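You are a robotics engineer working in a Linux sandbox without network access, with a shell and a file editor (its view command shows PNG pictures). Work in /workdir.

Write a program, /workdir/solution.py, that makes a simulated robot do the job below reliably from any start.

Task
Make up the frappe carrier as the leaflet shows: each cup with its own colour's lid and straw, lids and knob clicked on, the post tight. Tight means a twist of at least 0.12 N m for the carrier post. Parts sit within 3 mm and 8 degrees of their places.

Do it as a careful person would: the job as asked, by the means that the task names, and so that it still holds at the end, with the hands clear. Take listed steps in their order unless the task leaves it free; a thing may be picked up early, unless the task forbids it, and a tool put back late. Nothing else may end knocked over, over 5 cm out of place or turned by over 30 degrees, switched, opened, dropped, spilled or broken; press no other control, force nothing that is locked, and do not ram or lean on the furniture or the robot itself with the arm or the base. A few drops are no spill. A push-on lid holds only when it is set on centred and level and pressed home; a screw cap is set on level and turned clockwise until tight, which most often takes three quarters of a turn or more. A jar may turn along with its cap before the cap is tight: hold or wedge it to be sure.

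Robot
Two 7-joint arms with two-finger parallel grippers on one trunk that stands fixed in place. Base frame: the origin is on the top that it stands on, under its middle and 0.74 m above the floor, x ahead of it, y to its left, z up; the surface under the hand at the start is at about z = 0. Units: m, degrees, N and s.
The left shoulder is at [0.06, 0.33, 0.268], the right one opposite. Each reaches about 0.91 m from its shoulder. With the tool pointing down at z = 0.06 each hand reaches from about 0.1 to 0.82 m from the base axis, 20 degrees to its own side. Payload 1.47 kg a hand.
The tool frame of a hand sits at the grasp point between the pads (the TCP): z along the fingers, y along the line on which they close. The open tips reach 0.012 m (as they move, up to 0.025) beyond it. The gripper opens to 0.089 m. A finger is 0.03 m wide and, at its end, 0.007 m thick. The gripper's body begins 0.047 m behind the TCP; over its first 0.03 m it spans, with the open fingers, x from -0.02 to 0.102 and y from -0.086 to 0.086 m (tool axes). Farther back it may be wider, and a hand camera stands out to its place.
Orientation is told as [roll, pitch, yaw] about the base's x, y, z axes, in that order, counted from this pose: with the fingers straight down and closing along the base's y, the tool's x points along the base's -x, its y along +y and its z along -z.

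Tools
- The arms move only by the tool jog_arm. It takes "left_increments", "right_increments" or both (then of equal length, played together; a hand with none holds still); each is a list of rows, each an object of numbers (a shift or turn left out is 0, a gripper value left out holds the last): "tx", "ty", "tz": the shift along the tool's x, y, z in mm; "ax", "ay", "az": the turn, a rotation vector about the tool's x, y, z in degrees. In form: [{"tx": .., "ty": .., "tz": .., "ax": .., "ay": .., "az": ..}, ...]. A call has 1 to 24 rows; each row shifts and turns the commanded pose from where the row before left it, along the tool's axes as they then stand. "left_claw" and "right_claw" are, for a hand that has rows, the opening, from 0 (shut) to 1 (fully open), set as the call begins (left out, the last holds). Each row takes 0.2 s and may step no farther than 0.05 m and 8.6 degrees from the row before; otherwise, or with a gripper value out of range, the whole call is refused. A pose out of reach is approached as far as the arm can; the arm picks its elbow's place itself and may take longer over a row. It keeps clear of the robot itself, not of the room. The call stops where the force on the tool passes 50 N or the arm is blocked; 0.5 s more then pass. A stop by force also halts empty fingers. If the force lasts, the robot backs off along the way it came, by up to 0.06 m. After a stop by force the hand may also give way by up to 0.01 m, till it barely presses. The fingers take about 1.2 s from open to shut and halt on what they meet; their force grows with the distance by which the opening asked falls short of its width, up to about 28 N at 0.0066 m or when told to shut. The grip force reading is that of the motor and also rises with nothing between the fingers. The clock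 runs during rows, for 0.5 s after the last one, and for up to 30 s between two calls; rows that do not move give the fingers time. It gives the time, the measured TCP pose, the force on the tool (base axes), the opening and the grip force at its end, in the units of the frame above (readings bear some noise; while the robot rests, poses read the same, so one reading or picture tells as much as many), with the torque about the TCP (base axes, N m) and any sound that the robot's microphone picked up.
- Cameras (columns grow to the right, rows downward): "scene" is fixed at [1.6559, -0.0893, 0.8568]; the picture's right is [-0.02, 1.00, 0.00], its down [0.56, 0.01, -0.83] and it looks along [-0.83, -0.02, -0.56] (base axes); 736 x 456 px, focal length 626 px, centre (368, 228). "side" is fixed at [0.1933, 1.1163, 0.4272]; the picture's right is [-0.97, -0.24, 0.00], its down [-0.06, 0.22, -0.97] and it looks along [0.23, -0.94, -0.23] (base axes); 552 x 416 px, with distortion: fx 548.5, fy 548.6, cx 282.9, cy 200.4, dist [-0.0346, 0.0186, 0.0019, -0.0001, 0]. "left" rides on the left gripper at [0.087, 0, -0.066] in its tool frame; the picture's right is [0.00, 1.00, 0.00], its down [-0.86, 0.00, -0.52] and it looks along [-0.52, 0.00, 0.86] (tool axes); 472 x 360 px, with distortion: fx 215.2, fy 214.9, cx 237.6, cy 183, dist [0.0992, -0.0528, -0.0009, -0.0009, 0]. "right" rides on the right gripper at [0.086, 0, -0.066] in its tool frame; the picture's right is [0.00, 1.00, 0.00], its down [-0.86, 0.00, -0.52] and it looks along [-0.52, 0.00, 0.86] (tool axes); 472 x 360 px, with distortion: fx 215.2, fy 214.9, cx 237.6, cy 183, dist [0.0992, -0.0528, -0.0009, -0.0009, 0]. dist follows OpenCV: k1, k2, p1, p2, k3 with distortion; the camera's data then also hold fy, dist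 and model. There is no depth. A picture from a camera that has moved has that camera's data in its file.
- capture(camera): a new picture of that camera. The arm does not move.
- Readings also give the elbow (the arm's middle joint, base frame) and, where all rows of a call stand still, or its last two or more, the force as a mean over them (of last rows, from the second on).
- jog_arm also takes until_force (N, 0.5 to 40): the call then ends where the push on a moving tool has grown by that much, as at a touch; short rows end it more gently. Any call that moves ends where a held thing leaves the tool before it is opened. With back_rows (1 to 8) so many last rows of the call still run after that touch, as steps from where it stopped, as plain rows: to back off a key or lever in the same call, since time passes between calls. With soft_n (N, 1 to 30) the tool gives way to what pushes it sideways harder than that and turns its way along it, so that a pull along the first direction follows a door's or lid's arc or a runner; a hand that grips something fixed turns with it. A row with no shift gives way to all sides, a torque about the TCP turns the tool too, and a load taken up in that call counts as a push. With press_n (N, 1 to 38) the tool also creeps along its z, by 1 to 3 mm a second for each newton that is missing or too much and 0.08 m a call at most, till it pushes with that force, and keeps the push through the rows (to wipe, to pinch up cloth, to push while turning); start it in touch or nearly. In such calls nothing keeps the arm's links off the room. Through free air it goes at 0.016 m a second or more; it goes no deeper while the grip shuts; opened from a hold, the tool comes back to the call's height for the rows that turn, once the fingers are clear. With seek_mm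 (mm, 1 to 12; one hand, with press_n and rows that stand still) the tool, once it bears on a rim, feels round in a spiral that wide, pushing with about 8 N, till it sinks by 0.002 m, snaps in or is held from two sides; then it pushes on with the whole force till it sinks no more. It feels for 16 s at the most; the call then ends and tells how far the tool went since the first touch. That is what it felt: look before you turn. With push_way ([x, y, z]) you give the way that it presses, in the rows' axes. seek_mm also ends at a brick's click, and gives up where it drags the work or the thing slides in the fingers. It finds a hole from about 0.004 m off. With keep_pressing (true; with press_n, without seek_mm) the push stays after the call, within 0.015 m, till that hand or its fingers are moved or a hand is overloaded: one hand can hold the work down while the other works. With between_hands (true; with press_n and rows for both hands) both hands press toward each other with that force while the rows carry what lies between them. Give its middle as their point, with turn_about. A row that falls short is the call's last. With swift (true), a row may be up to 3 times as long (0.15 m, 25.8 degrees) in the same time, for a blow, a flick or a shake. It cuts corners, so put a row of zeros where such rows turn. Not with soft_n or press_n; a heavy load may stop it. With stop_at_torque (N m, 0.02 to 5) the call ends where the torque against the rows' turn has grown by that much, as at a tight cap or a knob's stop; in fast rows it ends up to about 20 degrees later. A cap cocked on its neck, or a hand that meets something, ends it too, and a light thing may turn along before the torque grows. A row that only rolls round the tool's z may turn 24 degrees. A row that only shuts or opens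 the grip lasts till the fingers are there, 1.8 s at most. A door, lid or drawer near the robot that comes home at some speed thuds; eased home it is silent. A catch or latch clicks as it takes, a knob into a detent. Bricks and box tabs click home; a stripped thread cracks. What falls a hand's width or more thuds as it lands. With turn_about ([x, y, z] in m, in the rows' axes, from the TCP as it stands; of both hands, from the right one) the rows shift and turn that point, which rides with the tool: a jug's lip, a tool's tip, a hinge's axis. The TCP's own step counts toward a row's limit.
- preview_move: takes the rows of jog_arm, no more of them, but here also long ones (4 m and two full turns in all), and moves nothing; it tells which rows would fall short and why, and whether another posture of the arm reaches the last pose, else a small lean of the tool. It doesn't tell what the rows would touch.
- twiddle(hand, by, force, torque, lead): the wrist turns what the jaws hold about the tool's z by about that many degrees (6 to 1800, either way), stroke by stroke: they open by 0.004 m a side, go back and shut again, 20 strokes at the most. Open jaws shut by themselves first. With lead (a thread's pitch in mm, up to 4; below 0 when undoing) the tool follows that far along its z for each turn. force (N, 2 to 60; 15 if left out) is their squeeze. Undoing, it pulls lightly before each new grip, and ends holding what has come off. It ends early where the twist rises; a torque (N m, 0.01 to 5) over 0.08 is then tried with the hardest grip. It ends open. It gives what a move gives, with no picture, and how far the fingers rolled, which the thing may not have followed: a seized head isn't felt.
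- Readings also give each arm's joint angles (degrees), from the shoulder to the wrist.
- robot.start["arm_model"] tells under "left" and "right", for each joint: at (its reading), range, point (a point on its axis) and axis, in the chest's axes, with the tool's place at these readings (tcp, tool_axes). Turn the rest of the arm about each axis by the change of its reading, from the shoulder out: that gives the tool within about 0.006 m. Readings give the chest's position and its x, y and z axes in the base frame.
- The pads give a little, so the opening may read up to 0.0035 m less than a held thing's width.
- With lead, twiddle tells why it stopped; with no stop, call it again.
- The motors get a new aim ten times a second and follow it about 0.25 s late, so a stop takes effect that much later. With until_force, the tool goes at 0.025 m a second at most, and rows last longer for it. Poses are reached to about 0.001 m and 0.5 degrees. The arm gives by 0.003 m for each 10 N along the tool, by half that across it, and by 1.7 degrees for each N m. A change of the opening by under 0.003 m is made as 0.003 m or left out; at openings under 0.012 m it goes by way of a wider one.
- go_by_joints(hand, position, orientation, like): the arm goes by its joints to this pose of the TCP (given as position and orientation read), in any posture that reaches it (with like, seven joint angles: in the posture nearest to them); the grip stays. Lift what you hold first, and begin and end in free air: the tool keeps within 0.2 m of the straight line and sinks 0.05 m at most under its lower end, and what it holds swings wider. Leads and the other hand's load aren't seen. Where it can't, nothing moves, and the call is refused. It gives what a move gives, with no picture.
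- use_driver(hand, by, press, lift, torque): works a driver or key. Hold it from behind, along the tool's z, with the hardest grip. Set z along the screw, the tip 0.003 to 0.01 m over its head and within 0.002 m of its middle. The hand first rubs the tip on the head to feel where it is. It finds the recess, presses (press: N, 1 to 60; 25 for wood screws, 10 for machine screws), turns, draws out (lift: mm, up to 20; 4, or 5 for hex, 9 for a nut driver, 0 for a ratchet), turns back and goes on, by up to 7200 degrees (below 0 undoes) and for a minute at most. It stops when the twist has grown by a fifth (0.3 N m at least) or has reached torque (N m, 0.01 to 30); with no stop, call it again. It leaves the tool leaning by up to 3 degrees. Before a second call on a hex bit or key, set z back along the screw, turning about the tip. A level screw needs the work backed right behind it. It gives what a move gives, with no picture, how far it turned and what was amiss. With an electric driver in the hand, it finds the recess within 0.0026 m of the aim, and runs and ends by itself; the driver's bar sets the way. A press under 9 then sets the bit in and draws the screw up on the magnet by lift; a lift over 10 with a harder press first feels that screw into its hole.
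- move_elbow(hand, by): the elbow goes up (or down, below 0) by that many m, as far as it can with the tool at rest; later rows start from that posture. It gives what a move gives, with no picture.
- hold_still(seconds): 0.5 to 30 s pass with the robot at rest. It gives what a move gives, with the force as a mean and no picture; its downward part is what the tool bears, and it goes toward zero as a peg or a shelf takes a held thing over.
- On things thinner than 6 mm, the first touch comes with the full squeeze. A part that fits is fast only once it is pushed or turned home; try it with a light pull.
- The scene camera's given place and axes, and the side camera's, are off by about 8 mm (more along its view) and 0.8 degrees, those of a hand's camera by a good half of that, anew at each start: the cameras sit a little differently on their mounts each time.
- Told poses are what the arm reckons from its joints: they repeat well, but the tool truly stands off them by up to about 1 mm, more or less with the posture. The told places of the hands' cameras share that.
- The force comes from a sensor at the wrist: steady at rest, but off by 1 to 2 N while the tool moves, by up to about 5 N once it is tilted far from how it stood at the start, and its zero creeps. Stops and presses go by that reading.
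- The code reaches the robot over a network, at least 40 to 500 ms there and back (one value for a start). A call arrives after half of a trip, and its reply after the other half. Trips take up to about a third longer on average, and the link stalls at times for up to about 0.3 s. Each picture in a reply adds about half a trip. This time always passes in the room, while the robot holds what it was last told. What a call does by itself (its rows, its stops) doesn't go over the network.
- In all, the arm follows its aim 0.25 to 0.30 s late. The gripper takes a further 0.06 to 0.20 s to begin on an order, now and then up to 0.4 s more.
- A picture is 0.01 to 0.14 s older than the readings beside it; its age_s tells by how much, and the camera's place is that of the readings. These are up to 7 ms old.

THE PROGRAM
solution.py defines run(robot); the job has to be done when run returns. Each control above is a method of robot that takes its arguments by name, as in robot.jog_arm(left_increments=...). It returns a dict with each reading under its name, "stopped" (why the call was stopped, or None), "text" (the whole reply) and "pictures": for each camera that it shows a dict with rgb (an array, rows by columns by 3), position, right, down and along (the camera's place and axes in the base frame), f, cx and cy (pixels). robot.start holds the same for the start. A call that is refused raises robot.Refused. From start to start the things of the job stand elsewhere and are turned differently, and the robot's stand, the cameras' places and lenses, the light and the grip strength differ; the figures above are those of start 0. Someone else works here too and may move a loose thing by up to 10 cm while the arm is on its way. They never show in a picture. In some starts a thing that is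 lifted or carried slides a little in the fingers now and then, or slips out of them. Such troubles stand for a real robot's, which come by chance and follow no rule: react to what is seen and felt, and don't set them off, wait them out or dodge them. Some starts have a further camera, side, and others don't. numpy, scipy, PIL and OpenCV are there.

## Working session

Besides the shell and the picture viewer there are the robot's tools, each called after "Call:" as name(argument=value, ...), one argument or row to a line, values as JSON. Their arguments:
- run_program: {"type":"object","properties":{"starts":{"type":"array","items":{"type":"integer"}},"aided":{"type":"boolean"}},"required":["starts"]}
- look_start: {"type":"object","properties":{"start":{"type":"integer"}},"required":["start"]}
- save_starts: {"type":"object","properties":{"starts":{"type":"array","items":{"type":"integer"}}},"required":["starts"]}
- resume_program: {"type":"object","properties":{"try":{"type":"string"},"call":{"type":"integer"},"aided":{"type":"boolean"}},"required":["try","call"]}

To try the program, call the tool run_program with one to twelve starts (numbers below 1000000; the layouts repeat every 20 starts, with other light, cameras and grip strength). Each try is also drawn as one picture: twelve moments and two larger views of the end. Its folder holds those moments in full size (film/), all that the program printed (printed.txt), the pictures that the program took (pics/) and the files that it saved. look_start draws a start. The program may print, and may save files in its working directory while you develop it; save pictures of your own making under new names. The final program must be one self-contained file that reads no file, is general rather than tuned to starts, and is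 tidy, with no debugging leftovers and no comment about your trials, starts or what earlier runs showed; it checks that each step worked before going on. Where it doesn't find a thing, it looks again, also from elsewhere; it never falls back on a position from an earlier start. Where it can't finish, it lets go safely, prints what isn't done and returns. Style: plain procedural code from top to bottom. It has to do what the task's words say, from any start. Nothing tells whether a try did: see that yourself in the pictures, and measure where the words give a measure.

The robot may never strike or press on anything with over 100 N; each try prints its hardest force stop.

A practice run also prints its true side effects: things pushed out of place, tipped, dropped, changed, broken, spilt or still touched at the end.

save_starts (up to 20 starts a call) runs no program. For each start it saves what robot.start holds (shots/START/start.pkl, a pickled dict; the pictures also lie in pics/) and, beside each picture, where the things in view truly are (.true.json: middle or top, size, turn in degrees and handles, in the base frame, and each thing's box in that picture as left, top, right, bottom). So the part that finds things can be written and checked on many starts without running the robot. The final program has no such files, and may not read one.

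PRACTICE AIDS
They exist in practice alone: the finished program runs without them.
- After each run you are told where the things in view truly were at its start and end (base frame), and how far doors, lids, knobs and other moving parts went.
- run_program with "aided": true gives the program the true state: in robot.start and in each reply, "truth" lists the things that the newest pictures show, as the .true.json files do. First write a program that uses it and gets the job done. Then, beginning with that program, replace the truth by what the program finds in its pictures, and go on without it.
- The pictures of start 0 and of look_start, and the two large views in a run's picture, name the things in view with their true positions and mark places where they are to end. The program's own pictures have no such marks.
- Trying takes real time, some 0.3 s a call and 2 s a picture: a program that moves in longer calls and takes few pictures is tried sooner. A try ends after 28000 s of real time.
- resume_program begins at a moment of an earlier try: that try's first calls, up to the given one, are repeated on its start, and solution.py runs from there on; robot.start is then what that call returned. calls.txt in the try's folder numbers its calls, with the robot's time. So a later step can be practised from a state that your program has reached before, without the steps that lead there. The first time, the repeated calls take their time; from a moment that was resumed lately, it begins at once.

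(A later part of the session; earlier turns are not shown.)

```bash
cd /workdir; cat src/c_arm.py
```

```text
# ---------------------------------------------------------------- the arm and the room round it

def call(control, **arguments):
    try:
        state['reply'] = getattr(state['robot'], control)(**arguments)
    except state['robot'].Refused as refusal:
        raise RuntimeError(f'{control} was refused: {refusal}')
    state['clicked'] |= any(sound in str(state['reply'].get('heard')) for sound in ('click', 'snap'))
    return state['reply']


def reading(name):
    return np.array(state['reply'][f"{state['hand']}_{name}"], float)


def tool_pose():
    return reading('position'), Rotation.from_euler('xyz', reading('orientation'), degrees=True).as_matrix() * [-1, 1, -1]


def shoulder(hand=None):
    start = state['robot'].start
    return np.add(start['chest position'], start['arm_model'][hand or state['hand']]['point'][0])


def chain(joints):
    """For rows of joint angles: the tool's places and axes, and a point and the direction of each joint's axis."""
    model = state['robot'].start['arm_model'][state['hand']]
    turn = np.tile(np.eye(3), (len(joints), 1, 1))
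    shift = np.tile(state['robot'].start['chest position'], (len(joints), 1))
    points, axes = [], []
    for i, (point, axis) in enumerate(zip(np.array(model['point']), unit(np.array(model['axis'])))):
        points.append(turn @ point + shift)
        axes.append(turn @ axis)
        turn = turn @ turned(np.radians(joints[:, i:i + 1] - model['at'][i]) * axis)
        shift = points[-1] - turn @ point
    return turn @ model['tcp'] + shift, turn @ np.transpose(model['tool_axes']), np.stack(points, 1), np.stack(axes, 1)


def postures(places, turns):
    """Joint angles with the elbow up for these tool poses, which of them are within easy reach, and the joints' places."""
    model = state['robot'].start['arm_model'][state['hand']]
    low, high = np.transpose(model['range'])
    joints = np.tile([0.0, 0, 0, 90, 0, 90, 0], (len(places), 1))
    wrist = places - 0.2 * turns[:, :, 2] - shoulder()
    joints[:, 0] = np.degrees(np.arctan2(wrist[:, 1], wrist[:, 0])) * model['axis'][0][2]
    _, now, _, axes = chain(joints)
    rest_of_turn = Rotation.from_matrix(turns @ now.transpose(0, 2, 1)).as_quat()
    joints[:, 6] = 2 * np.degrees(np.arctan2(np.sum(rest_of_turn[:, :3] * axes[:, 6], 1), rest_of_turn[:, 3]))
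    free = [0, 1, 3, 4, 5, 6]
    for _ in range(20):
        place, now, points, axes = chain(joints)
        error = np.hstack([places - place, 0.3 * Rotation.from_matrix(turns @ now.transpose(0, 2, 1)).as_rotvec()])
        slopes = np.concatenate([np.cross(axes, place[:, None] - points), 0.3 * axes], 2)[:, free]
        step = np.linalg.solve(slopes @ slopes.transpose(0, 2, 1) + 1e-4 * np.eye(6), slopes @ error[:, :, None])[:, :, 0]
        joints[:, free] += np.degrees(step / np.maximum(1, np.abs(step).max(1, keepdims=True) / 0.4))
        joints[:, 6] = (joints[:, 6] + 180) % 360 - 180
        joints[:, :6] = np.clip(joints[:, :6], low[:6] + 5, high[:6] - 5)
    easy = (np.linalg.norm(error, axis=1) < 0.001) & (np.linalg.norm(points[:, 5] - shoulder(), axis=1) < 0.638)
    easy &= (np.abs(joints[:, 4]) < 100) & (joints[:, 5] > 18) & (np.abs(joints[:, 6]) < 145)  # The wrist would flip over or stop.
    easy &= (joints[:, 1] > -70) & (np.linalg.norm((places - shoulder())[:, :2], axis=1) > 0.16)  # The arm would meet its own foot.
    return joints, easy, points


def box_points(boxes, spacing):
    points = []
    for a, b in np.array(boxes):
        grid = np.stack(np.meshgrid(*[np.linspace(i, j, int(abs(j - i) / spacing) + 2) for i, j in zip(a, b)]), -1).reshape(-1, 3)
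        points.append(grid[np.any(np.isclose(grid, a) | np.isclose(grid, b), 1)])
    return np.concatenate(points).astype(np.float32)


@functools.lru_cache(None)
def hand_points(gap):
    """Points on the finger tips, and on the rest of the hand, in tool axes."""
    fingers = finger_boxes(gap)
    return box_points(fingers[:4], 0.007), box_points([*fingers[4:], *HAND], 0.014)


def obstacles(skip=None):
    """Maps of the height of all that is known, widened by 2, 4, 8, 20 and 48 mm."""
    other_arm = (*shoulder(OTHER[state['hand']])[:2], 0.1, 0.9)
    heights, maps = height_map(skip, state['fixtures'] + [other_arm], 0.006), {}
    kernels = [cv2.getStructuringElement(shape, (3, 3)) for shape in (cv2.MORPH_RECT, cv2.MORPH_CROSS, cv2.MORPH_CROSS)]
    for n in range(24):
        heights = cv2.dilate(heights, kernels[n % 3])
        if 2 * n + 2 in (2, 4, 8, 20, 48):
            maps[2 * n + 2] = heights
    return maps


def headroom(heights, points):
    """For each row of points, by how much the lowest one clears the height map."""
    return (points[..., 2] - height_at(heights, points)).min(1)


def carried(points, places, turns):
    """Points in tool axes, for each of these tool poses."""
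    return places[:, None].astype(np.float32) + points @ turns.transpose(0, 2, 1).astype(np.float32)


def arm_headroom(maps, joints):
    """By how much the upper arm, the forearm and the wrist clear the things under them."""
    links = [joints[:, a] + (joints[:, b] - joints[:, a]) * share for a, b in ((1, 3), (3, 5), (5, 6)) for share in (0.25, 0.5, 0.75, 1)]
    return headroom(maps[48], np.stack(links, 1)) - 0.05


def sidestep(turns):
    """Where a hand stands 25 mm above its pose if it is to come down with no finger over the part."""
    y = turns[..., 1]
    return -0.025 * y * [1, 1, 0] * y[..., 2:] / np.maximum(1 - y[..., 2:] ** 2, 0.4)


def pose_costs(places, turns, gap, maps):
    """How awkward it is to come down on these tool poses: infinite where the hand would touch or the arm not reach."""
    tips, body = hand_points(round(float(gap), 3))
    costs = (1 + turns[:, 2, 2]) * 1.5 + turns[:, 2, 1] ** 2
    costs[(turns[:, 2, 2] > 0.04) | (np.abs(turns[:, 2, 1]) > 0.75)] = np.inf
    for hand, place, turn, cost in state['barred']:
        near = (np.linalg.norm((places - place) * [1, 1, 0.4], axis=1) < 0.04) & (np.sum(turns * turn, (1, 2)) > 2.7)
        costs[near & (hand == state['hand'])] += cost
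    for points, least, margin, wider in ((tips, -0.001, 2, 8), (body, 0.005, 8, 20)):
        left = np.flatnonzero(np.isfinite(costs))
        for chunk in np.array_split(left, len(left) // 300 + 1) if len(left) else []:
            world = carried(points, places[chunk], turns[chunk])
            costs[chunk] += np.where(headroom(maps[margin], world) < least, np.inf, 0.5 * (headroom(maps[wider], world) < least))
    rolled = np.flatnonzero(np.isfinite(costs) & (np.abs(turns[:, 2, 1]) > 0.15))
    if len(rolled):
        world = carried(body, places[rolled] + sidestep(turns[rolled]) + 0.025 * UP, turns[rolled])
        costs[rolled[headroom(maps[4], world) < 0]] = np.inf
    left = np.flatnonzero(np.isfinite(costs))
    if len(left):
        joints, easy, points = postures(places[left], turns[left])
        easy &= (arm_headroom(maps, points) > 0) & (np.linalg.norm(points[:, 5] + 0.07 * UP - shoulder(), axis=1) < 0.642)
        strain = 0.3 * (joints[:, 6] / 145) ** 4 + 0.2 * (joints[:, 4] / 90) ** 2 + np.maximum(0, 35 - joints[:, 5]) / 60
        costs[left] += np.where(easy, strain, np.inf)
    return costs


def tool_poses(p, a, feet, axes):
    """For each way of holding a part (its foot and axis in tool axes), 24 tool poses round the part at p, a."""
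    spokes = rings(np.array([[1.0, 0]]), a, 24)[0]
    part = np.stack([spokes, np.cross(a, spokes), np.broadcast_to(a, spokes.shape)], 2)
    radial = unit(np.cross([1e-4, -1, 0], axes))
    turns = part @ np.stack([radial, np.cross(axes, radial), axes], 1)[:, None]
    return (p - (turns @ feet[:, None, :, None])[..., 0]).reshape(-1, 3), turns.reshape(-1, 3, 3)


def load():
    """The part in the hand, with its pose brought up to date; None if the hand is empty."""
    for thing in parts():
        if thing['held']:
            place, turn = tool_pose()
            thing['p'], thing['a'] = place + turn @ thing['held'][0], turn @ thing['held'][1]
            return thing
    return None


def follow(poses, step=0.04, claw=None, **options):
    """Moves the tool through these poses in straight lines; tells why it was stopped, if it was."""
    rows, ends, (place, turn) = [], [], tool_pose()
    for goal, goal_turn in poses:
        spin = Rotation.from_matrix(turn.T @ goal_turn).as_rotvec()
        count = int(max(np.linalg.norm(goal - place) / step, np.degrees(np.linalg.norm(spin)) / 8)) + 1
        for i in range(count):
            shift = (goal - place) / count @ turn @ turned(spin * i / count)
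            rows.append(dict(zip(('tx', 'ty', 'tz', 'ax', 'ay', 'az'), np.r_[shift * 1000, np.degrees(spin) / count].tolist())))
            ends.append(place + (goal - place) * (i + 1) / count)
        place, turn = goal, goal_turn
    if claw is not None:
        options[state['hand'] + '_claw'] = float(np.clip(claw / FULL_GAP, 0, 1))
    for chunk in np.array_split(np.arange(len(rows)), (len(rows) - 1) // 24 + 1):
        stopped = call('jog_arm', **{state['hand'] + '_increments': [rows[i] for i in chunk]}, **options)['stopped']
        if load() and (reading('finger_gap') < 0.4 * load()['width'] or 'left the tool' in str(stopped)):
            raise RuntimeError(f"the {load()['name']} slipped out of the fingers")
        if stopped or np.linalg.norm(reading('position') - ends[chunk[-1]]) > 0.008:
            return stopped or 'it fell short'
    return None


def rise(height, **options):
    place, turn = tool_pose()
    return follow([(place + height * UP, turn)], **options)


def set_gap(gap):
    follow([tool_pose()], claw=gap)


def swing(turn, place):
    """A tool's orientation as its lean (a rotation vector) and its turn from the direction of the arm."""
    axis = np.cross(-UP, turn[:, 2])
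    lean = unit(axis) * np.arctan2(np.linalg.norm(axis), -turn[2, 2])
    ahead, arm = turned(-lean) @ turn[:, 0], place - 0.2 * turn[:, 2] - shoulder()
    heading = np.arctan2(arm[1], arm[0])
    return np.r_[lean, heading + (np.arctan2(ahead[1], ahead[0]) - heading + np.pi) % (2 * np.pi) - np.pi]


def on_top(xy):
    """How far points lie inside the part of the table between the robot and the mat's far side."""
    corners = [shoulder('left'), shoulder('right'), *slab_corners('mat')] if things['mat']['p'] is not None else None
    if corners is None:
        return np.ones(xy.shape[:-1])
    hull = cv2.convexHull(np.float32(corners)[:, :2].copy())[:, 0]
    sides = unit(np.roll(hull, -1, 0) - hull)
    return ((xy[..., None, 1] - hull[:, 1]) * sides[:, 0] - (xy[..., None, 0] - hull[:, 0]) * sides[:, 1]).min(-1)


def raise_elbow():
    """Brings the elbow back up to where the plans reckon with it."""
    elbow = postures(*(part[None] for part in tool_pose()))[2][0, 3]
    if np.linalg.norm(elbow - reading('elbow')) > 0.07 and elbow[2] > reading('elbow')[2] + 0.004:
        call('move_elbow', hand=state['hand'], by=float(elbow[2] - reading('elbow')[2]))


def courses(ends, genes, share):
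    """Level ways between two poses, and the tool's orientation on them.

    A row of genes tells how the way and the turn bend, and how far the tool's lean turns along with the tool.
    """
    mix = np.column_stack([1 - share, share])
    straight = mix @ [np.r_[place[:2], swing(turn, place)] for place, turn in ends]
    own_lean = mix @ [end[2:5] @ turned(end[5] * UP) for end in straight[[0, -1]]]
    bent = straight[:, [0, 1, 5]] + np.sin(np.pi * np.outer(share, [1, 2, 3])) @ genes[:, :9].reshape(-1, 3, 3)
    spins = turned(bent[..., 2:] * UP)
    lean = straight[:, 2:5] + np.clip(genes[:, 9:, None], 0, 1) * ((spins @ own_lean[..., None])[..., 0] - straight[:, 2:5])
    return bent * [1, 1, 0], turned(lean) @ spins * [1, -1, -1]


def distances(paths, turns):
    """How far the hand has come on each of these ways, its turning included."""
    steps = np.linalg.norm(np.diff(paths, axis=1), axis=2) + 0.08 * np.linalg.norm(np.diff(turns, axis=1), axis=(2, 3))
    return np.pad(np.cumsum(steps, 1), ((0, 0), (1, 0)))


def lift(paths, turns, world, ends, heights):
    """Raises level ways over the things on them, but for what is too tall; a load comes down again between them."""
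    needed = 0.012 - headroom(np.minimum(heights, 0.3), world).reshape(paths.shape[:2])
    needed[:, [0, -1]] = ends[0][0][2], ends[1][0][2]
    along = distances(paths, turns)
    if not load():
        needed = np.minimum(np.maximum.accumulate(needed, 1), np.maximum.accumulate(needed[:, ::-1], 1)[:, ::-1])
    paths[..., 2] = (needed[:, None] - 1.5 * np.maximum(0, np.abs(along[:, None] - along[..., None]) - 0.025)).max(2)


def way_costs(ends, genes, points, maps):
    """For rows of genes: how long, high, tight and awkward their ways are, and how badly a load could fall on them."""
    paths, turns = courses(ends, genes, np.linspace(0, 1, 31))
    world, held = carried(points, paths.reshape(-1, 3), turns.reshape(-1, 3, 3)), load()
    lift(paths, turns, world, ends, maps[8 if held else 20])
    tight = headroom(maps[20], world).reshape(paths.shape[:2]) + paths[..., 2] < 0
    risk = 0.25 + 0.6 * tight + 0.5 * paths[..., 2]
    if held:
        axes = turns @ held['held'][1]
        centres = paths + turns @ held['held'][0] + axes * size(held)[1] / 2
        lowest = centres[..., 2] - np.abs(axes[..., 2]) * size(held)[1] / 2
        on_step = np.abs(inside('mat', centres)) < size(held)[0]
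        topples = np.clip(np.maximum(0, lowest - 0.045) / 0.05 + np.maximum(0, tilt(axes) - 4) / 15 + 0.7 * on_step, 0, 1)
        if held['kind'] in ('post', 'straw'):
            topples = 0.5 + 2 * lowest
        edge = np.clip(1 - on_top(centres) / 0.15, 0, 3) + np.clip(3 - 12 * np.linalg.norm((centres - shoulder())[..., :2], axis=2), 0, 1)
        risk += 0.5 * edge + 0.5 * (height_at(maps[20], centres) > 0.012) + topples * (1 + 2 * edge + (height_at(maps[48], centres) > 0.012))
    along = distances(paths, turns)
    costs = np.sum(np.diff(along) * (risk[:, 1:] + risk[:, :-1]) / 2, 1)
    costs += np.sum((paths[:, [0, -1], 2] - [ends[0][0][2], ends[1][0][2]]) * risk[:, [0, -1]], 1)
    _, easy, joints = postures(paths[:, 1::4].reshape(-1, 3), turns[:, 1::4].reshape(-1, 3, 3))
    costs += 5 * (~easy | (arm_headroom(maps, joints) < 0)).reshape(len(paths), -1).mean(1)
    return costs + 100 * (height_at(maps[2], world).reshape(len(paths), 31, -1)[:, 1:].max((1, 2)) > 0.5)


def route(goal, goal_turn, points, spacing):
    """Poses on the best way to a goal that can be found for the hand with these points; None if there is none."""
    ends, maps = (tool_pose(), (goal, goal_turn)), obstacles()
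    scale = np.r_[np.outer([1, 0.5, 0.3], [0.07, 0.07, 0.4]).ravel(), 0.5]
    genes = np.zeros((26, 10))
    genes[2:, :2] = np.vstack([width * level(np.arange(8) * np.pi / 4)[:, :2] for width in (0.05, 0.11, 0.2)])
    genes[1:, 9] = bool(load())
    for spread in (1, 1, 0.7, 0.5, 0.3, 0.2, 0) if load() else (1, 0.6, 0):
        costs = way_costs(ends, genes, points[::3], maps)
        genes = genes[np.argsort(costs)[:4]]
        if costs.min() < (0.06 if load() else 0.5):
            break
        genes = np.vstack([genes, np.repeat(genes, 9, 0) + spread * scale * random.normal(size=(36, 10)) * (random.random((36, 10)) < 0.6)])
    share = np.linspace(0, 1, 200)
    along = distances(*courses(ends, genes[:1], share))[0] + 1e-4 * share
    paths, turns = courses(ends, genes[:1], np.interp(np.linspace(0, along[-1], 3 * int(along[-1] / spacing) + 4), along, share))
    lift(paths, turns, carried(points, paths[0], turns[0]), ends, maps[8 if load() else 20])
    return list(zip(paths[0, ::3], turns[0, ::3])) if costs.min() < 100 else None


def travel(goal, goal_turn, claw=None):
    """Goes up, across and down to a pose."""
    (place, turn), held = tool_pose(), load()
    points = np.vstack(hand_points(round(float(reading('finger_gap')), 3)) + (hand_points(round(claw, 3)) if claw else ()))
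    if held:  # It may slide down, and swivel a little.
        part = slices(held).reshape(-1, 3)
        sag = np.clip(part[:, 2].max() - place[2] + finger_reach(held['width']), 0, 0.03)
        points = np.vstack([points, *((part - sag * UP - place) @ turn @ turned([[0, -0.06, 0], [0, 0.06, 0]]))]).astype(np.float32)
    spacing, stopped = 0.024 if held else 0.036, 'there is no clear way'
    poses = route(goal, goal_turn, points, spacing)
    if poses:
        stopped = poses[0][0][2] > place[2] + 0.004 and rise(poses[0][0][2] - place[2], step=spacing)
        stopped = stopped or follow([*poses[1:], poses[-1], (goal, goal_turn)], step=1.25 * spacing, claw=claw)
    if stopped:
        state['barred'].append((state['hand'], goal, goal_turn, np.inf))
    expect(stopped)
    raise_elbow()


def expect(stopped):
    if stopped:
        raise RuntimeError(f'the arm was stopped: {stopped}')


def go_by_joints(place, turn):
    joints = postures(place[None], turn[None])[0][0]
    angles = Rotation.from_matrix(turn * [-1, 1, -1]).as_euler('xyz', degrees=True)
    expect(call('go_by_joints', hand=state['hand'], position=place.tolist(), orientation=angles.tolist(), like=joints.tolist())['stopped'])


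def upright_tool(heading):
    """The tool pointing down with its camera on this side."""
    return turned(heading * UP) * [1, -1, -1]


def ready_pose():
    side = np.sign(shoulder()[1])
    return shoulder() * [1, 1, 0] + [0.25, -0.1 * side, 0.42], upright_tool(-0.4 * side)


def go_ready():
    """Takes the empty hand up to where it is clear of everything, and untwists the arm there."""
    try:
        travel(*ready_pose())
    except RuntimeError:
        if reading('position')[2] < 0.3:
            raise
    go_by_joints(*ready_pose())


def untwist():
    """Brings the empty arm back to its usual posture if it has drifted into another one."""
    if abs(reading('joint angles')[2]) > 85 or reading('joint angles')[5] < 0:
        go_ready()


def park():
    """Takes the hand out to its own side and back."""
    heading = 2.2 * np.sign(shoulder()[1])
    go_by_joints(shoulder() * [1, 1, 0] + 0.4 * level(heading) + 0.42 * UP, upright_tool(heading))
```

```bash
cd /workdir; for s in 45 46 55; do echo == $s; grep -n "PRINT\|FAILED\|REVIEW\|has_moved red cup\|has_moved.*red cup" runs/015_start$s/log.txt | cut -c1-210 | tail -42; done
```

```text
== 45
303: 138  430.8  PRINT milk pot 3: the milk pot 3 slipped out of the fingers
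319: 147  450.7    REVIEW knob 0.13/0.0 post 0.72/0.4 pot 1 0.78/0.8 pot 2 0.77/0.6
574: 281  781.7  PRINT coffee tin: the coffee tin slipped out of the fingers
608: 296  821.8    REVIEW sugar tin 0.69/1.9 knob 0.59/2.9 post 0.73/1.8 pot 1 0.87/2.5 pot 2 0.89/1.7 pot 3 0.83/2.2 pot 4 0.82/2.2
627: 303  849.4    REVIEW sugar tin 0.71/4.4 knob 0.65/5.9 post 0.74/3.7 pot 1 0.87/5.0 pot 2 0.89/3.6 pot 3 0.84/4.8 pot 4 0.84/4.3
649: 316  895.5    REVIEW sugar tin 0.68/7.4 knob 0.65/7.5 post 0.72/5.0 pot 1 0.86/8.1 pot 2 0.86/7.3 pot 3 0.84/8.0 pot 4 0.84/6.3
670: 325  941.9    REVIEW sugar tin 0.69/7.0 knob 0.66/6.5 post 0.71/4.5 pot 1 0.85/7.1 pot 2 0.85/6.6 pot 3 0.85/7.2 pot 4 0.85/5.7
689: 333  987.9  PRINT coffee tin: the coffee tin is nowhere to be seen
717: 349 1029.2    REVIEW sugar tin 0.71/3.3 knob 0.66/1.8 post 0.73/1.9 pot 1 0.81/3.0 pot 2 0.80/3.8 pot 3 0.86/2.4 pot 4 0.84/2.3
739: 359 1065.6    REVIEW sugar tin 0.70/3.7 knob 0.66/1.8 post 0.72/2.5 pot 1 0.80/3.8 pot 2 0.80/4.6 pot 3 0.82/2.8 pot 4 0.84/2.3
769: 374 1115.7  PRINT coffee tin: the fingers did not close on the coffee tin
879: 430 1244.2     REVIEW sugar tin 0.13/0.0 knob 0.13/0.0 post 0.13/0.0 pot 1 0.13/0.0 pot 2 0.13/0.0 pot 3 0.13/0.0 pot 4 0.13/0.0
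882: 430 1244.2     REVIEW sugar tin 0.13/0.0 knob 0.13/0.0 post 0.13/0.0 pot 1 0.13/0.0 pot 2 0.13/0.0 pot 3 0.13/0.0 pot 4 0.13/0.0
906: 445 1291.1     REVIEW sugar tin 0.71/3.3 knob 0.64/1.8 post 0.71/1.9 pot 1 0.81/3.0 pot 2 0.79/3.8 pot 3 0.87/2.4 pot 4 0.84/2.3
927: 454 1327.9     REVIEW sugar tin 0.70/3.7 knob 0.64/1.8 post 0.71/2.5 pot 1 0.80/3.8 pot 2 0.79/4.6 pot 3 0.83/2.9 pot 4 0.84/2.3
932: 454 1327.9      PRINT Only 0 of 3 pictures were taken: there is no place to look from
934: 454 1327.9  PRINT coffee tin: the coffee tin is nowhere to be seen
940: 457 1354.9 FAILED coffee tin
1274: 626 1723.5  PRINT blue lid: the blue lid slipped out of the fingers
1291: 636 1744.5    REVIEW red cup 0.67/0.4 yellow cup 0.68/0.8 green cup 0.13/0.0 blue cup 0.80/0.4 red lid 0.40/0.1 yellow lid 0.72/1.0 green lid 0.13/0.0 sugar tin 0.13/0.0 knob 0.13/0.0 post 0.56/0.2 pot 1 
1374: 678 1848.8  PRINT red straw: the red straw slipped out of the fingers
1392: 689 1873.1    REVIEW red cup 0.67/0.3 yellow cup 0.31/0.0 green cup 0.71/0.5 blue cup 0.58/1.4 red lid 0.43/0.3 yellow lid 0.13/0.0 green lid 0.44/0.3 blue lid 0.60/1.5 sugar tin 0.67/2.4 knob 0.13/0.0 po
1557: 798 2113.3  PRINT yellow straw: the yellow straw slipped out of the fingers
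1573: 807 2134.3    REVIEW red cup 0.33/0.2 yellow cup 0.60/0.5 green cup 0.50/1.9 blue cup 0.51/1.8 red lid 0.67/0.4 yellow lid 0.59/0.9 green lid 0.64/3.0 blue lid 0.71/2.0 red straw 0.37/0.1 sugar tin 0.67/2
1697: 874 2310.2  PRINT green straw: the green straw slipped out of the fingers
1731: 889 2357.3    REVIEW red cup 0.48/1.0 yellow cup 0.53/1.7 green cup 0.53/1.5 blue cup 0.60/1.7 red lid 0.60/1.5 yellow lid 0.65/2.5 green lid 0.57/2.4 blue lid 0.70/2.6 red straw 0.24/0.4 yellow straw 0.4
1751: 897 2385.5    has_moved red cup (v220,v221,v222,v223)
1754: 897 2385.5    = has_moved True red cup p [ 0.4542 -0.2171  0.2111] tilt 166.7 ERR [-7.6 -8.2 96.4] true tilt 0  cpu 4.3
1755: 897 2385.5    REVIEW yellow cup 0.52/3.1 green cup 0.50/3.4 blue cup 0.53/3.8 red lid 0.31/0.4 yellow lid 0.65/4.2 green lid 0.60/5.1 blue lid 0.73/5.4 red straw 0.15/0.2 yellow straw 0.49/1.5 sugar tin 0
1780: 913 2440.6    REVIEW yellow cup 0.57/4.8 green cup 0.51/4.8 blue cup 0.56/6.3 red lid 0.61/1.0 yellow lid 0.63/6.0 green lid 0.59/7.4 blue lid 0.71/8.4 red straw 0.29/0.7 yellow straw 0.48/2.0 sugar tin 0
1783: 913 2440.6    REVIEW yellow cup 0.57/4.8 green cup 0.51/4.9 blue cup 0.56/6.3 red lid 0.61/1.0 yellow lid 0.63/6.0 green lid 0.59/7.4 blue lid 0.71/8.4 red straw 0.29/0.7 yellow straw 0.47/2.0 sugar tin 0
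1802: 921 2490.2  PRINT green straw: the green straw is nowhere to be seen
1832: 939 2533.9    has_moved red cup (v235,v236,v237,v238)
1834: 939 2533.9    = has_moved False red cup p [ 0.4542 -0.2171  0.2111] tilt 166.7 ERR [-7.6 -8.2 96.4] true tilt 0  cpu 3.7
1835: 939 2533.9    REVIEW yellow cup 0.65/1.6 green cup 0.56/1.4 blue cup 0.60/2.4 red lid 0.57/0.6 yellow lid 0.57/1.8 green lid 0.56/2.2 blue lid 0.70/3.0 red straw 0.27/0.5 yellow straw 0.52/0.5 sugar tin 0
1895: 968 2623.4 PRINT Stopping: dev time cap
1896: 968 2623.4 PRINT Not done: red cup, blue straw
== 46
861: 416 1085.8     REVIEW yellow cup 0.57/1.5 green cup 0.83/2.3 blue cup 0.86/2.5 red lid 0.60/2.8 yellow lid 0.70/2.3 sugar tin 0.62/1.8 coffee tin 0.73/1.8 knob 0.65/2.0 post 0.66/1.4 pot 1 0.73/1.5 pot 2 0
864: 416 1085.8     REVIEW yellow cup 0.57/1.5 green cup 0.84/2.2 blue cup 0.85/2.5 red lid 0.60/2.8 yellow lid 0.70/2.3 sugar tin 0.62/1.8 coffee tin 0.73/1.8 knob 0.65/2.0 post 0.66/1.4 pot 1 0.73/1.5 pot 2 0
889: 432 1141.2     REVIEW yellow cup 0.58/2.7 green cup 0.83/4.1 blue cup 0.86/5.6 red lid 0.66/5.3 yellow lid 0.64/4.0 sugar tin 0.63/4.3 coffee tin 0.73/3.6 knob 0.68/3.6 post 0.65/2.4 pot 1 0.78/3.9 pot 2 0
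909: 441 1182.7     REVIEW yellow cup 0.56/4.2 green cup 0.83/5.3 blue cup 0.85/7.9 red lid 0.66/8.1 yellow lid 0.66/6.7 sugar tin 0.67/5.4 coffee tin 0.72/5.2 knob 0.67/5.7 post 0.65/3.9 pot 1 0.78/5.0 pot 2 0
911: 441 1182.7  PRINT red cup: the red cup is nowhere to be seen
940: 458 1247.2    REVIEW yellow cup 0.58/1.2 green cup 0.82/1.8 blue cup 0.86/3.1 red lid 0.71/2.4 yellow lid 0.58/1.7 sugar tin 0.63/2.5 coffee tin 0.72/1.8 knob 0.69/1.6 post 0.60/1.0 pot 1 0.79/2.4 pot 2 0.
959: 465 1282.6    REVIEW yellow cup 0.50/3.0 green cup 0.81/4.0 blue cup 0.86/5.2 red lid 0.72/5.4 yellow lid 0.68/4.1 sugar tin 0.63/3.5 coffee tin 0.69/4.2 knob 0.66/4.6 post 0.61/2.7 pot 1 0.80/4.2 pot 2 0.
961: 465 1282.6  PRINT red cup: the red cup is nowhere to be seen
967: 468 1306.4 FAILED red cup
986: 480 1334.2  PRINT green lid: the green lid slipped out of the fingers
1004: 491 1357.5    REVIEW yellow cup 0.67/0.5 green cup 0.13/0.0 blue cup 0.13/0.0 red lid 0.13/0.0 yellow lid 0.67/0.7 sugar tin 0.13/0.0 coffee tin 0.73/1.7 knob 0.13/0.0 post 0.19/0.2 pot 1 0.73/1.0 pot 2 0
1148: 564 1542.8  PRINT red straw: the red straw slipped out of the fingers
1166: 575 1568.9    REVIEW yellow cup 0.56/1.3 green cup 0.53/1.2 blue cup 0.56/1.8 red lid 0.63/2.9 yellow lid 0.67/2.6 green lid 0.65/2.5 blue lid 0.65/2.9 sugar tin 0.79/1.1 coffee tin 0.70/1.2 knob 0.63/0.9
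1248: 617 1680.1  PRINT yellow straw: the yellow straw slipped out of the fingers
1286: 633 1729.2    REVIEW yellow cup 0.58/1.4 green cup 0.44/1.6 blue cup 0.55/1.2 red lid 0.55/1.9 yellow lid 0.66/2.2 green lid 0.62/2.9 blue lid 0.71/2.4 red straw 0.40/1.0 sugar tin 0.71/1.3 coffee tin 0.6
1371: 691 1864.6   PRINT The yellow straw did not go in; trying again.
1413: 725 1926.8   PRINT The yellow straw did not go in; trying again.
1464: 768 2002.5   PRINT The yellow straw did not go in; trying again.
1468: 769 2006.4  PRINT yellow straw: there is no free spot for the yellow straw
1520: 810 2078.3   PRINT The yellow straw did not go in; trying again.
1568: 850 2150.8   PRINT The yellow straw did not go in; trying again.
1617: 891 2223.8   PRINT The yellow straw did not go in; trying again.
1621: 892 2227.7  PRINT yellow straw: there is no free spot for the yellow straw
1664: 924 2286.7   PRINT The yellow straw did not go in; trying again.
1709: 961 2353.6   PRINT The yellow straw did not go in; trying again.
1757:1001 2424.5   PRINT The yellow straw did not go in; trying again.
1761:1002 2428.4  PRINT yellow straw: there is no free spot for the yellow straw
1801:1031 2482.9   PRINT The yellow straw did not go in; trying again.
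1849:1071 2556.2   PRINT The yellow straw did not go in; trying again.
1900:1114 2631.7   PRINT The yellow straw did not go in; trying again.
1904:1115 2635.6  PRINT yellow straw: there is no free spot for the yellow straw
1954:1154 2704.3   PRINT The yellow straw did not go in; trying again.
1990:1182 2758.9   PRINT The yellow straw did not go in; trying again.
2035:1219 2825.7   PRINT The yellow straw did not go in; trying again.
2039:1220 2829.6  PRINT yellow straw: there is no free spot for the yellow straw
2073:1243 2874.6   PRINT The yellow straw did not go in; trying again.
2118:1280 2941.8   PRINT The yellow straw did not go in; trying again.
2154:1308 2996.5   PRINT The yellow straw did not go in; trying again.
2158:1309 3000.4  PRINT yellow straw: there is no free spot for the yellow straw
2172:1315 3017.4 FAILED yellow straw
2173:1315 3017.4 PRINT Stopping: dev time cap
2174:1315 3017.4 PRINT Not done: green straw, blue straw
== 55
719: 345  893.2  PRINT red lid: the red lid slipped out of the fingers
735: 354  915.2    REVIEW red cup 0.73/1.0 yellow cup 0.78/2.0 green cup 0.69/0.5 blue cup 0.70/0.1 sugar tin 0.55/0.1 coffee tin 0.68/2.4 knob 0.32/0.0 post 0.54/0.2 pot 1 0.81/2.4 pot 2 0.69/0.4 pot 3 0.13/0.
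930: 457 1161.6  PRINT blue lid: the blue lid slipped out of the fingers
947: 467 1183.2    has_moved red cup (v104,v105,v106)
950: 467 1183.2    = has_moved True red cup p [ 0.5119 -0.1648  0.2135] tilt 174.2 ERR [ 0.9  0.4 97.7] true tilt 0  cpu 3.1
951: 467 1183.2    REVIEW yellow cup 0.27/0.4 green cup 0.52/0.3 blue cup 0.77/2.6 red lid 0.27/0.2 yellow lid 0.55/0.4 green lid 0.50/0.9 sugar tin 0.58/1.7 coffee tin 0.59/0.8 knob 0.13/0.0 post 0.58/0.6 pot 
1045: 512 1315.5    REVIEW yellow cup 0.52/1.5 green cup 0.50/1.8 blue cup 0.52/1.5 red lid 0.63/3.0 yellow lid 0.66/2.6 green lid 0.65/2.4 blue lid 0.65/2.3 sugar tin 0.75/1.0 coffee tin 0.64/1.8 knob 0.59/2.0
1048: 512 1315.5    REVIEW yellow cup 0.52/1.5 green cup 0.49/1.8 blue cup 0.52/1.5 red lid 0.63/3.0 yellow lid 0.66/2.6 green lid 0.65/2.4 blue lid 0.65/2.3 sugar tin 0.75/1.0 coffee tin 0.64/1.8 knob 0.59/2.0
1073: 528 1366.0    REVIEW yellow cup 0.56/2.6 green cup 0.49/3.1 blue cup 0.53/4.0 red lid 0.60/5.0 yellow lid 0.60/4.3 green lid 0.59/4.4 blue lid 0.65/5.4 sugar tin 0.65/4.1 coffee tin 0.64/3.8 knob 0.57/3.4
1076: 528 1366.0    REVIEW yellow cup 0.56/2.6 green cup 0.49/3.1 blue cup 0.53/4.0 red lid 0.60/5.1 yellow lid 0.60/4.3 green lid 0.59/4.4 blue lid 0.65/5.4 sugar tin 0.65/4.1 coffee tin 0.64/3.8 knob 0.57/3.4
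1078: 528 1366.0  PRINT red cup: the red cup is nowhere to be seen
1110: 545 1434.2    REVIEW yellow cup 0.59/1.1 green cup 0.48/1.3 blue cup 0.56/2.5 red lid 0.56/2.1 yellow lid 0.48/1.7 green lid 0.53/2.0 blue lid 0.66/3.1 sugar tin 0.62/3.1 coffee tin 0.65/2.0 knob 0.55/1.4
1116: 545 1434.2    REVIEW yellow cup 0.59/1.1 green cup 0.48/1.3 blue cup 0.56/2.5 red lid 0.56/2.1 yellow lid 0.48/1.7 green lid 0.53/2.0 blue lid 0.66/3.1 sugar tin 0.62/3.1 coffee tin 0.65/2.0 knob 0.55/1.4
1134: 552 1481.8  PRINT red cup: the red cup is nowhere to be seen
1140: 555 1489.6 FAILED red cup
1160: 566 1513.8  PRINT red straw: the red straw slipped out of the fingers
1181: 577 1537.1    REVIEW yellow cup 0.28/0.5 green cup 0.57/0.1 blue cup 0.48/1.7 red lid 0.57/0.7 yellow lid 0.58/0.7 green lid 0.28/0.3 blue lid 0.58/2.5 sugar tin 0.58/1.7 coffee tin 0.60/0.7 knob 0.21/0.1
1270: 625 1656.8  PRINT yellow straw: the yellow straw slipped out of the fingers
1292: 634 1676.2    REVIEW yellow cup 0.48/1.6 green cup 0.44/1.8 blue cup 0.59/1.2 red lid 0.56/1.4 yellow lid 0.67/2.5 green lid 0.61/2.9 blue lid 0.62/2.2 red straw 0.49/0.5 sugar tin 0.60/2.2 coffee tin 0.4
1429: 708 1858.9  PRINT blue straw: the blue straw slipped out of the fingers
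1446: 718 1879.3    REVIEW yellow cup 0.13/0.0 green cup 0.61/0.2 blue cup 0.62/0.7 red lid 0.13/0.0 yellow lid 0.13/0.0 green lid 0.13/0.2 blue lid 0.45/0.5 red straw 0.13/0.0 yellow straw 0.13/0.0 green straw
1570: 783 2054.9  REVIEW yellow cup 0.56/1.5 green cup 0.41/1.5 blue cup 0.53/1.8 red lid 0.55/2.1 yellow lid 0.62/2.2 green lid 0.58/2.2 blue lid 0.61/2.5 red straw 0.41/1.0 yellow straw 0.42/1.2 green straw 0
1574: 785 2068.2 PRINT All parts are in place.
```

```bash
cd /workdir; W=200 ./K 015_start46 385 416 | tail -40
```

```text
386 = press True 
389 = m_seat 0.698 yellow lid p [0.569 -0.102 0.109] tilt 0.0 m 0.70/1.0 v88
389 = bring None yellow lid p [0.569 -0.102 0.109] tilt 0.0
389 CHECKPOINT 389 yellow lid
389 bring red cup
397 = study True red cup p [0.501 -0.167 0.140] tilt 176.4 ERR [-2.6 -1.5 25.] tt 0 m 0.54/0.6 v91
397 = plan ([0.505,-0.172,0.144],..,0.048,0.062) red cup p [0.501 -0.167 0.140] tilt 176.4 ERR [-2.6 -1.5 25.] tt 0
409 = study False red cup p [0.500 -0.166 0.140] tilt 174.5 ERR [-2. -1.5 24.6] tt 0 m 0.45/0.8 v95
416 REVIEW yellow cup 0.57/1.5 green cup 0.83/2.3 blue cup 0.86/2.5 red lid 0.60/2.8 yellow lid 0.70/2.3 sugar tin 0.62/1.8 coffee tin 0.73/1.8 knob 0.65/2.0 post 0.66/1.4 pot 1 0.73/1.5 pot 2 0.85/1.
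416 REVIEW yellow cup 0.57/1.5 green cup 0.84/2.2 blue cup 0.85/2.5 red lid 0.60/2.8 yellow lid 0.70/2.3 sugar tin 0.62/1.8 coffee tin 0.73/1.8 knob 0.65/2.0 post 0.66/1.4 pot 1 0.73/1.5 pot 2 0.85/1.
```

```bash
cd /workdir; W=200 ./L 015_start46 645 700 | grep -v "look_at" | cut -c1-200 | tail -80
```

```text
 645 1773.6 > j 9 {'uf': 5} [0.7252,-0.2399,0.0476] [0.0,-9.0,146.7] gap 0.022 F [0.1,-0.8,0.5] 
 646 1776.1 > j 5 {'uf': 5} [0.725,-0.2406,0.0354] [0.0,-8.9,146.7] gap 0.022 F [-0.9,-0.9,1.6] 
 647 1777.8 > j 1 {'claw': 0.0} [0.7249,-0.2406,0.0353] [0.0,-8.9,146.7] gap 0.0076 F [0.2,-0.8,0.5] 
 648 1779.3 = measure_grip 0.5721 yellow straw p [ 0.6005 -0.1597 0.0492] tilt 99.0 held [-148.7 0.7 9.3] -90.1 ERR [-7.4 4.8 13.4] tt 100 m 0.57/0.7 v160 
 648 1779.3 = grip None yellow straw p [ 0.6005 -0.1597 0.0492] tilt 99.0 held [-148.7 0.7 9.3] -90.1 ERR [-7.4 4.8 13.4] tt 100 
 648 1779.3 = take None yellow straw p [ 0.6005 -0.1597 0.0492] tilt 99.0 held [-148.7 0.7 9.3] -90.1 ERR [-7.4 4.8 13.4] tt 100 cpu 3.4
 648 1779.3 put_in yellow straw
 648 1779.3 line_up yellow straw
 649 1779.3 > j 5 [0.7246,-0.2408,0.1314] [0.1,-9.0,146.7] gap 0.0076 F [0.0,-0.9,0.0] 
 650 1784.2 > j 21 [0.6951,-0.2499,0.1603] [-22.6,47.1,-125.1] gap 0.0076 F [1.5,-1.1,1.5] 
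 651 1789.1 > j 20 [0.5729,-0.1108,0.3907] [-30.7,90.0,-90.8] gap 0.0076 F [1.6,-0.2,0.8] 
 652 1793.8 > move_elbow {'by': 0.05} [0.5733,-0.1116,0.3911] [-5.0,90.0,-65.1] gap 0.0076 F [1.6,0.1,1.0] 
 653 1795.5 > j 6 {'uf': 5} [0.5738,-0.1101,0.3654] [-78.3,90.0,-137.9] gap 0.0076 F [1.8,-0.1,0.9] 
 654 1797.3 > j 3 {'uf': 4} [0.5649,-0.0947,0.3653] [-124.2,89.5,176.2] gap 0.0076 F [1.6,0.0,0.6] 
 655 1799.0 = measure_grip 0.7698 yellow straw p [ 0.5599 -0.0861 0.2375] tilt 0.3 held [-127.9 1. 9.3] -90.1 ERR [ 6.2 -9.2 10.5] tt 1 m 0.77/0.7 v161 
 655 1799.0 = measure_carrier True m 0.13/0.0 v161 c [ 0.5067 -0.1015] 135.06 
 656 1799.0 > j 1 [0.5652,-0.0951,0.3698] [-126.0,89.5,174.3] gap 0.0076 F [1.7,-0.2,0.8] 
 657 1804.0 > j 3 [0.5741,-0.1106,0.3703] [-57.1,90.0,-117.2] gap 0.0076 F [1.6,0.1,0.6] 
 658 1805.3 > j 6 {'uf': 5} [0.5738,-0.1102,0.3446] [-127.4,89.5,172.5] gap 0.0076 F [1.5,-0.1,0.8] 
 659 1807.2 > j 4 {'uf': 4} [0.5637,-0.0947,0.3449] [-94.9,90.0,-154.9] gap 0.0076 F [1.7,0.0,0.9] 
 660 1808.7 = measure_grip 0.7685 yellow straw p [ 0.5597 -0.0863 0.2175] tilt 0.2 held [-127.4 0.8 9.3] -90.1 ERR [ 6.5 -10.3 10.5] tt 1 m 0.77/0.7 v162 
 660 1808.7 = measure_carrier True m 0.13/0.0 v162 c [ 0.5067 -0.1015] 135.06 
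 660 1808.7 = line_up True yellow straw p [ 0.5597 -0.0863 0.2175] tilt 0.2 held [-127.4 0.8 9.3] -90.1 ERR [ 6.5 -10.3 10.5] tt 1 cpu 8.2
 660 1808.7 lower yellow straw
 660 1808.7 feel_for_seat yellow straw
 661 1808.7 > j 16 {'uf': 4} [0.574,-0.111,0.27] [-63.3,89.6,-123.3] gap 0.0076 F [1.8,-0.3,4.2] 
 662 1815.4 > j 4 {'uf': 4} [0.5741,-0.1107,0.27] [-67.4,89.7,-127.4] gap 0.0076 F [1.7,-0.1,2.1] STOP row 3 : touch
 663 1816.7 > j 16 {'uf': 3} [0.5744,-0.1107,0.27] [-74.1,89.6,-134.1] gap 0.0076 F [1.5,0.1,2.0] STOP row 3 : touch
 664 1818.0 > j 2 {'uf': 4} [0.5759,-0.1143,0.278] [-64.5,89.7,-124.5] gap 0.0076 F [1.6,0.5,0.7] 
 665 1819.3 > j 3 {'uf': 4} [0.5759,-0.1143,0.273] [171.0,89.8,110.9] gap 0.0076 F [1.6,0.1,1.0] 
 666 1820.6 > j 18 {'uf': 3} [0.576,-0.1138,0.2701] [172.3,89.8,112.3] gap 0.0076 F [1.5,-0.1,1.6] STOP row 6 : touch
 667 1822.4 > j 2 {'uf': 4} [0.5755,-0.1149,0.2776] [-65.3,89.6,-125.4] gap 0.0076 F [1.6,-0.1,0.7] 
 668 1823.6 > j 3 {'uf': 4} [0.5755,-0.1151,0.2736] [-177.4,89.9,122.6] gap 0.0076 F [2.0,0.1,0.7] 
 669 1824.9 > j 19 {'uf': 3} [0.5755,-0.1147,0.2702] [-174.0,89.8,125.9] gap 0.0076 F [1.8,0.0,1.8] STOP row 6 : touch
 670 1826.8 > j 2 {'uf': 4} [0.5775,-0.1154,0.2774] [-141.4,89.3,158.6] gap 0.0076 F [1.7,0.1,0.9] 
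 671 1827.9 > j 3 {'uf': 4} [0.5775,-0.117,0.2738] [-70.8,89.6,-130.8] gap 0.0076 F [1.8,0.1,0.8] 
 672 1829.2 > j 19 {'uf': 3} [0.577,-0.1156,0.2701] [-74.2,89.6,-134.3] gap 0.0076 F [1.8,0.1,1.6] STOP row 6 : touch
 673 1831.2 > j 2 {'uf': 4} [0.5738,-0.1134,0.278] [54.9,89.8,-5.1] gap 0.0076 F [1.8,0.0,0.5] 
 674 1832.3 > j 3 {'uf': 4} [0.5742,-0.1136,0.2733] [-154.5,89.8,145.5] gap 0.0076 F [1.8,0.1,0.9] 
 675 1833.6 > j 19 {'uf': 3} [0.5744,-0.1136,0.2701] [-152.7,89.8,147.3] gap 0.0076 F [1.6,0.2,1.9] STOP row 6 : touch
 676 1835.5 > j 2 {'uf': 4} [0.5762,-0.1107,0.2785] [-74.6,89.5,-134.7] gap 0.0076 F [1.6,0.1,0.6] 
 677 1836.6 > j 3 {'uf': 4} [0.5764,-0.1109,0.2725] [-143.5,89.7,156.5] gap 0.0076 F [1.6,0.1,1.2] 
 678 1837.9 > j 18 {'uf': 3} [0.5764,-0.1108,0.2702] [-144.8,89.8,155.2] gap 0.0076 F [1.9,0.0,2.1] STOP row 5 : touch
 679 1839.7 > j 2 {'uf': 4} [0.5783,-0.1153,0.2782] [-137.1,89.8,162.9] gap 0.0076 F [1.6,0.1,1.0] 
 680 1840.8 > j 3 {'uf': 4} [0.5784,-0.115,0.2725] [-143.7,89.8,156.3] gap 0.0076 F [1.6,0.1,1.0] 
 681 1842.1 > j 18 {'uf': 3} [0.5781,-0.1151,0.27] [-158.8,89.7,141.2] gap 0.0076 F [1.7,-0.1,1.9] STOP row 5 : touch
 682 1843.9 > j 3 {'uf': 4} [0.5727,-0.1083,0.278] [-80.1,89.6,-140.1] gap 0.0076 F [1.7,0.0,0.9] 
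 683 1845.2 > j 3 {'uf': 4} [0.5732,-0.1095,0.2725] [-18.5,89.7,-78.5] gap 0.0076 F [1.7,0.3,0.9] 
 684 1846.5 > j 18 {'uf': 3} [0.5732,-0.1094,0.2702] [-19.6,89.7,-79.7] gap 0.0076 F [1.8,0.2,2.1] STOP row 5 : touch
 685 1848.3 > j 3 {'uf': 4} [0.5746,-0.1161,0.2776] [-144.3,89.7,155.7] gap 0.0076 F [1.7,0.3,0.9] 
 686 1849.6 > j 3 {'uf': 4} [0.5744,-0.1163,0.2734] [-146.3,89.7,153.7] gap 0.0076 F [1.9,0.0,0.8] 
 687 1850.9 > j 19 {'uf': 3} [0.5745,-0.1158,0.2704] [-138.2,89.7,161.8] gap 0.0076 F [1.7,0.0,2.0] STOP row 6 : touch
 688 1852.8 > j 2 {'uf': 4} [0.5777,-0.1181,0.2777] [-104.4,89.6,-164.3] gap 0.0076 F [1.8,0.1,0.3] 
 689 1853.9 > j 3 {'uf': 4} [0.5778,-0.1181,0.2734] [-46.5,89.8,-106.5] gap 0.0076 F [1.8,-0.1,0.8] 
 690 1855.2 > j 19 {'uf': 3} [0.5784,-0.1181,0.2505] [-38.8,89.7,-98.8] gap 0.0076 F [1.8,0.0,1.0] 
 690 1859.7 = feel_for_seat [0.5738,-0.1095,0.018] yellow straw p [ 0.5743 -0.1103 0.1231] tilt 0.3 held [-127.4 0.8 9.3] -90.1 ERR [ 21.1 -34. -83.9] tt 1 
 691 1859.7 > j 20 {'uf': 4} [0.5782,-0.1183,0.1585] [138.9,89.8,78.9] gap 0.0076 F [1.9,-0.2,2.1] STOP row 20 : touch
 691 1864.6 = lower False yellow straw p [ 0.5743 -0.1094 0.0312] tilt 0.3 held [-127.4 0.8 9.3] -90.1 ERR [ 21. -33.8 -175.8] tt 1 
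 691 1864.6 PRINT The yellow straw did not go in; trying again.
 692 1864.6 > j 16 [0.5787,-0.1181,0.2828] [-150.9,89.7,149.1] gap 0.0076 F [1.7,0.1,0.9] 
 692 1868.5 line_up yellow straw
 693 1868.5 > j 4 [0.5782,-0.1183,0.3701] [-148.8,89.7,151.2] gap 0.0076 F [1.7,0.0,1.0] 
 694 1871.7 > j 3 [0.5738,-0.1105,0.3693] [-149.2,89.6,150.8] gap 0.0076 F [1.5,0.0,0.8] 
 695 1873.0 > j 5 {'uf': 5} [0.5738,-0.1106,0.3439] [-37.2,89.6,-97.2] gap 0.0076 F [1.8,0.1,0.8] 
 696 1874.7 > j 3 {'uf': 4} [0.5645,-0.0951,0.3443] [100.2,90.0,40.2] gap 0.0076 F [1.8,0.2,0.8] 
 697 1876.1 = measure_grip 0.7585 yellow straw p [ 0.5609 -0.0863 0.2168] tilt 0.3 held [-127.5 1.2 9.4] -90.0 ERR [ 6.5 -9.5 10.8] tt 1 m 0.76/0.8 v163 
 697 1876.1 = measure_carrier True m 0.13/0.0 v163 c [ 0.5067 -0.1015] 135.06 
 697 1876.1 = line_up True yellow straw p [ 0.5609 -0.0863 0.2168] tilt 0.3 held [-127.5 1.2 9.4] -90.0 ERR [ 6.5 -9.5 10.8] tt 1 cpu 4.2
 697 1876.1 lower yellow straw
 697 1876.1 feel_for_seat yellow straw
 698 1876.1 > j 16 {'uf': 4} [0.5731,-0.1109,0.2701] [-118.3,89.8,-178.2] gap 0.0076 F [1.5,0.2,1.8] STOP row 16 : touch
 699 1883.0 > j 4 {'uf': 4} [0.5729,-0.1107,0.2701] [-112.4,89.8,-172.4] gap 0.0076 F [1.4,0.2,2.2] STOP row 3 : touch
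 700 1884.3 > j 16 {'uf': 3} [0.5729,-0.1106,0.2701] [-108.6,89.8,-168.5] gap 0.0076 F [1.6,0.0,2.0] STOP row 3 : touch
```

```bash
cd /workdir; W=220 ./K 015_start46 617 648 | tail -20; W=220 ./K 015_start46 330 389 | grep -i "cup\|moved" | tail
```

```text
617 PRINT yellow straw: the yellow straw slipped out of the fingers
618 > hold_still {'seconds': 1} [0.569,-0.101,0.398] [0.2,0.2,-164.7] gap 0.0 F [-0.4,-0.9,0.4] 
620 = m_seat 0.322 yellow straw p [0.569 -0.102 0.018] tilt 0.0 ERR [-100.7 102.8 69.] tt 99 m 0.32/0.4 v150 
623 = m_seat 0.278 yellow straw p [0.569 -0.102 0.018] tilt 0.0 ERR [-100.4 102.4 69.3] tt 99 m 0.22/0.4 v151
626 = m_seat 0.228 yellow straw p [0.569 -0.102 0.018] tilt 0.0 ERR [-100.8 102.5 69.6] tt 99 m 0.14/0.4 v152
626 has_moved yellow straw (v150,v151,v152)
626 = has_moved True yellow straw p [0.593 -0.154 0.039] tilt 98.8 ERR [-14.7 10. 4.1] tt 99
626 = sits False yellow straw p [0.593 -0.154 0.039] tilt 98.8 ERR [-14.7 10. 4.1] tt 99
633 has_moved green cup (v153,v154,v155)
633 = has_moved False green cup p [0.505 -0.037 0.015] tilt 0.5 ERR [2.2 1.1 -0.1] tt 0
633 REVIEW yellow cup 0.58/1.4 green cup 0.44/1.6 blue cup 0.55/1.2 red lid 0.55/1.9 yellow lid 0.66/2.2 green lid 0.62/2.9 blue lid 0.71/2.4 red straw 0.40/1.0 sugar tin 0.71/1.3 coffee tin 0.67/2.3 knob 0.65/1.7 post 0
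640 = study True yellow straw p [0.608 -0.163 0.036] tilt 99.3 ERR [-0.1 0.5 -0.1] tt 99 m 0.82/1.0 v158
640 = plan ([0.724,-0.240,0.035],..,0.008,0.022) yellow straw p [0.608 -0.163 0.036] tilt 99.3 ERR [-0.1 0.5 -0.1] tt 99 
643 = locate True yellow straw p [0.607 -0.164 0.035] tilt 99.0 ERR [-0.3 0.4 -0.1] tt 99 m 0.83/1.0 v159 
643 grip yellow straw [0.724,-0.240,0.035]
648 = m_grip 0.572 yellow straw p [0.600 -0.159 0.049] tilt 99.0 held [-148.7 0.7 9.3] -90.1 ERR [-7.4 4.8 13.4] tt 100 m 0.57/0.7 v160 
648 = grip None yellow straw p [0.600 -0.159 0.049] tilt 99.0 held [-148.7 0.7 9.3] -90.1 ERR [-7.4 4.8 13.4] tt 100 
361 has_moved red cup (v79,v80,v81)
361 = has_moved True red cup p [0.553 -0.191 0.229] tilt 100.5 ERR [7.6 3.3 154.5] tt 0
361 REVIEW yellow cup 0.85/1.7 green cup 0.13/0.0 blue cup 0.81/1.1 red lid 0.65/2.8 sugar tin 0.37/0.3 coffee tin 0.71/2.4 knob 0.48/0.4 post 0.51/0.8 pot 1 0.78/2.2 pot 2 0.35/0.3 pot 3 0.79/2.3 pot 4 0.13/0.0
389 bring red cup
```

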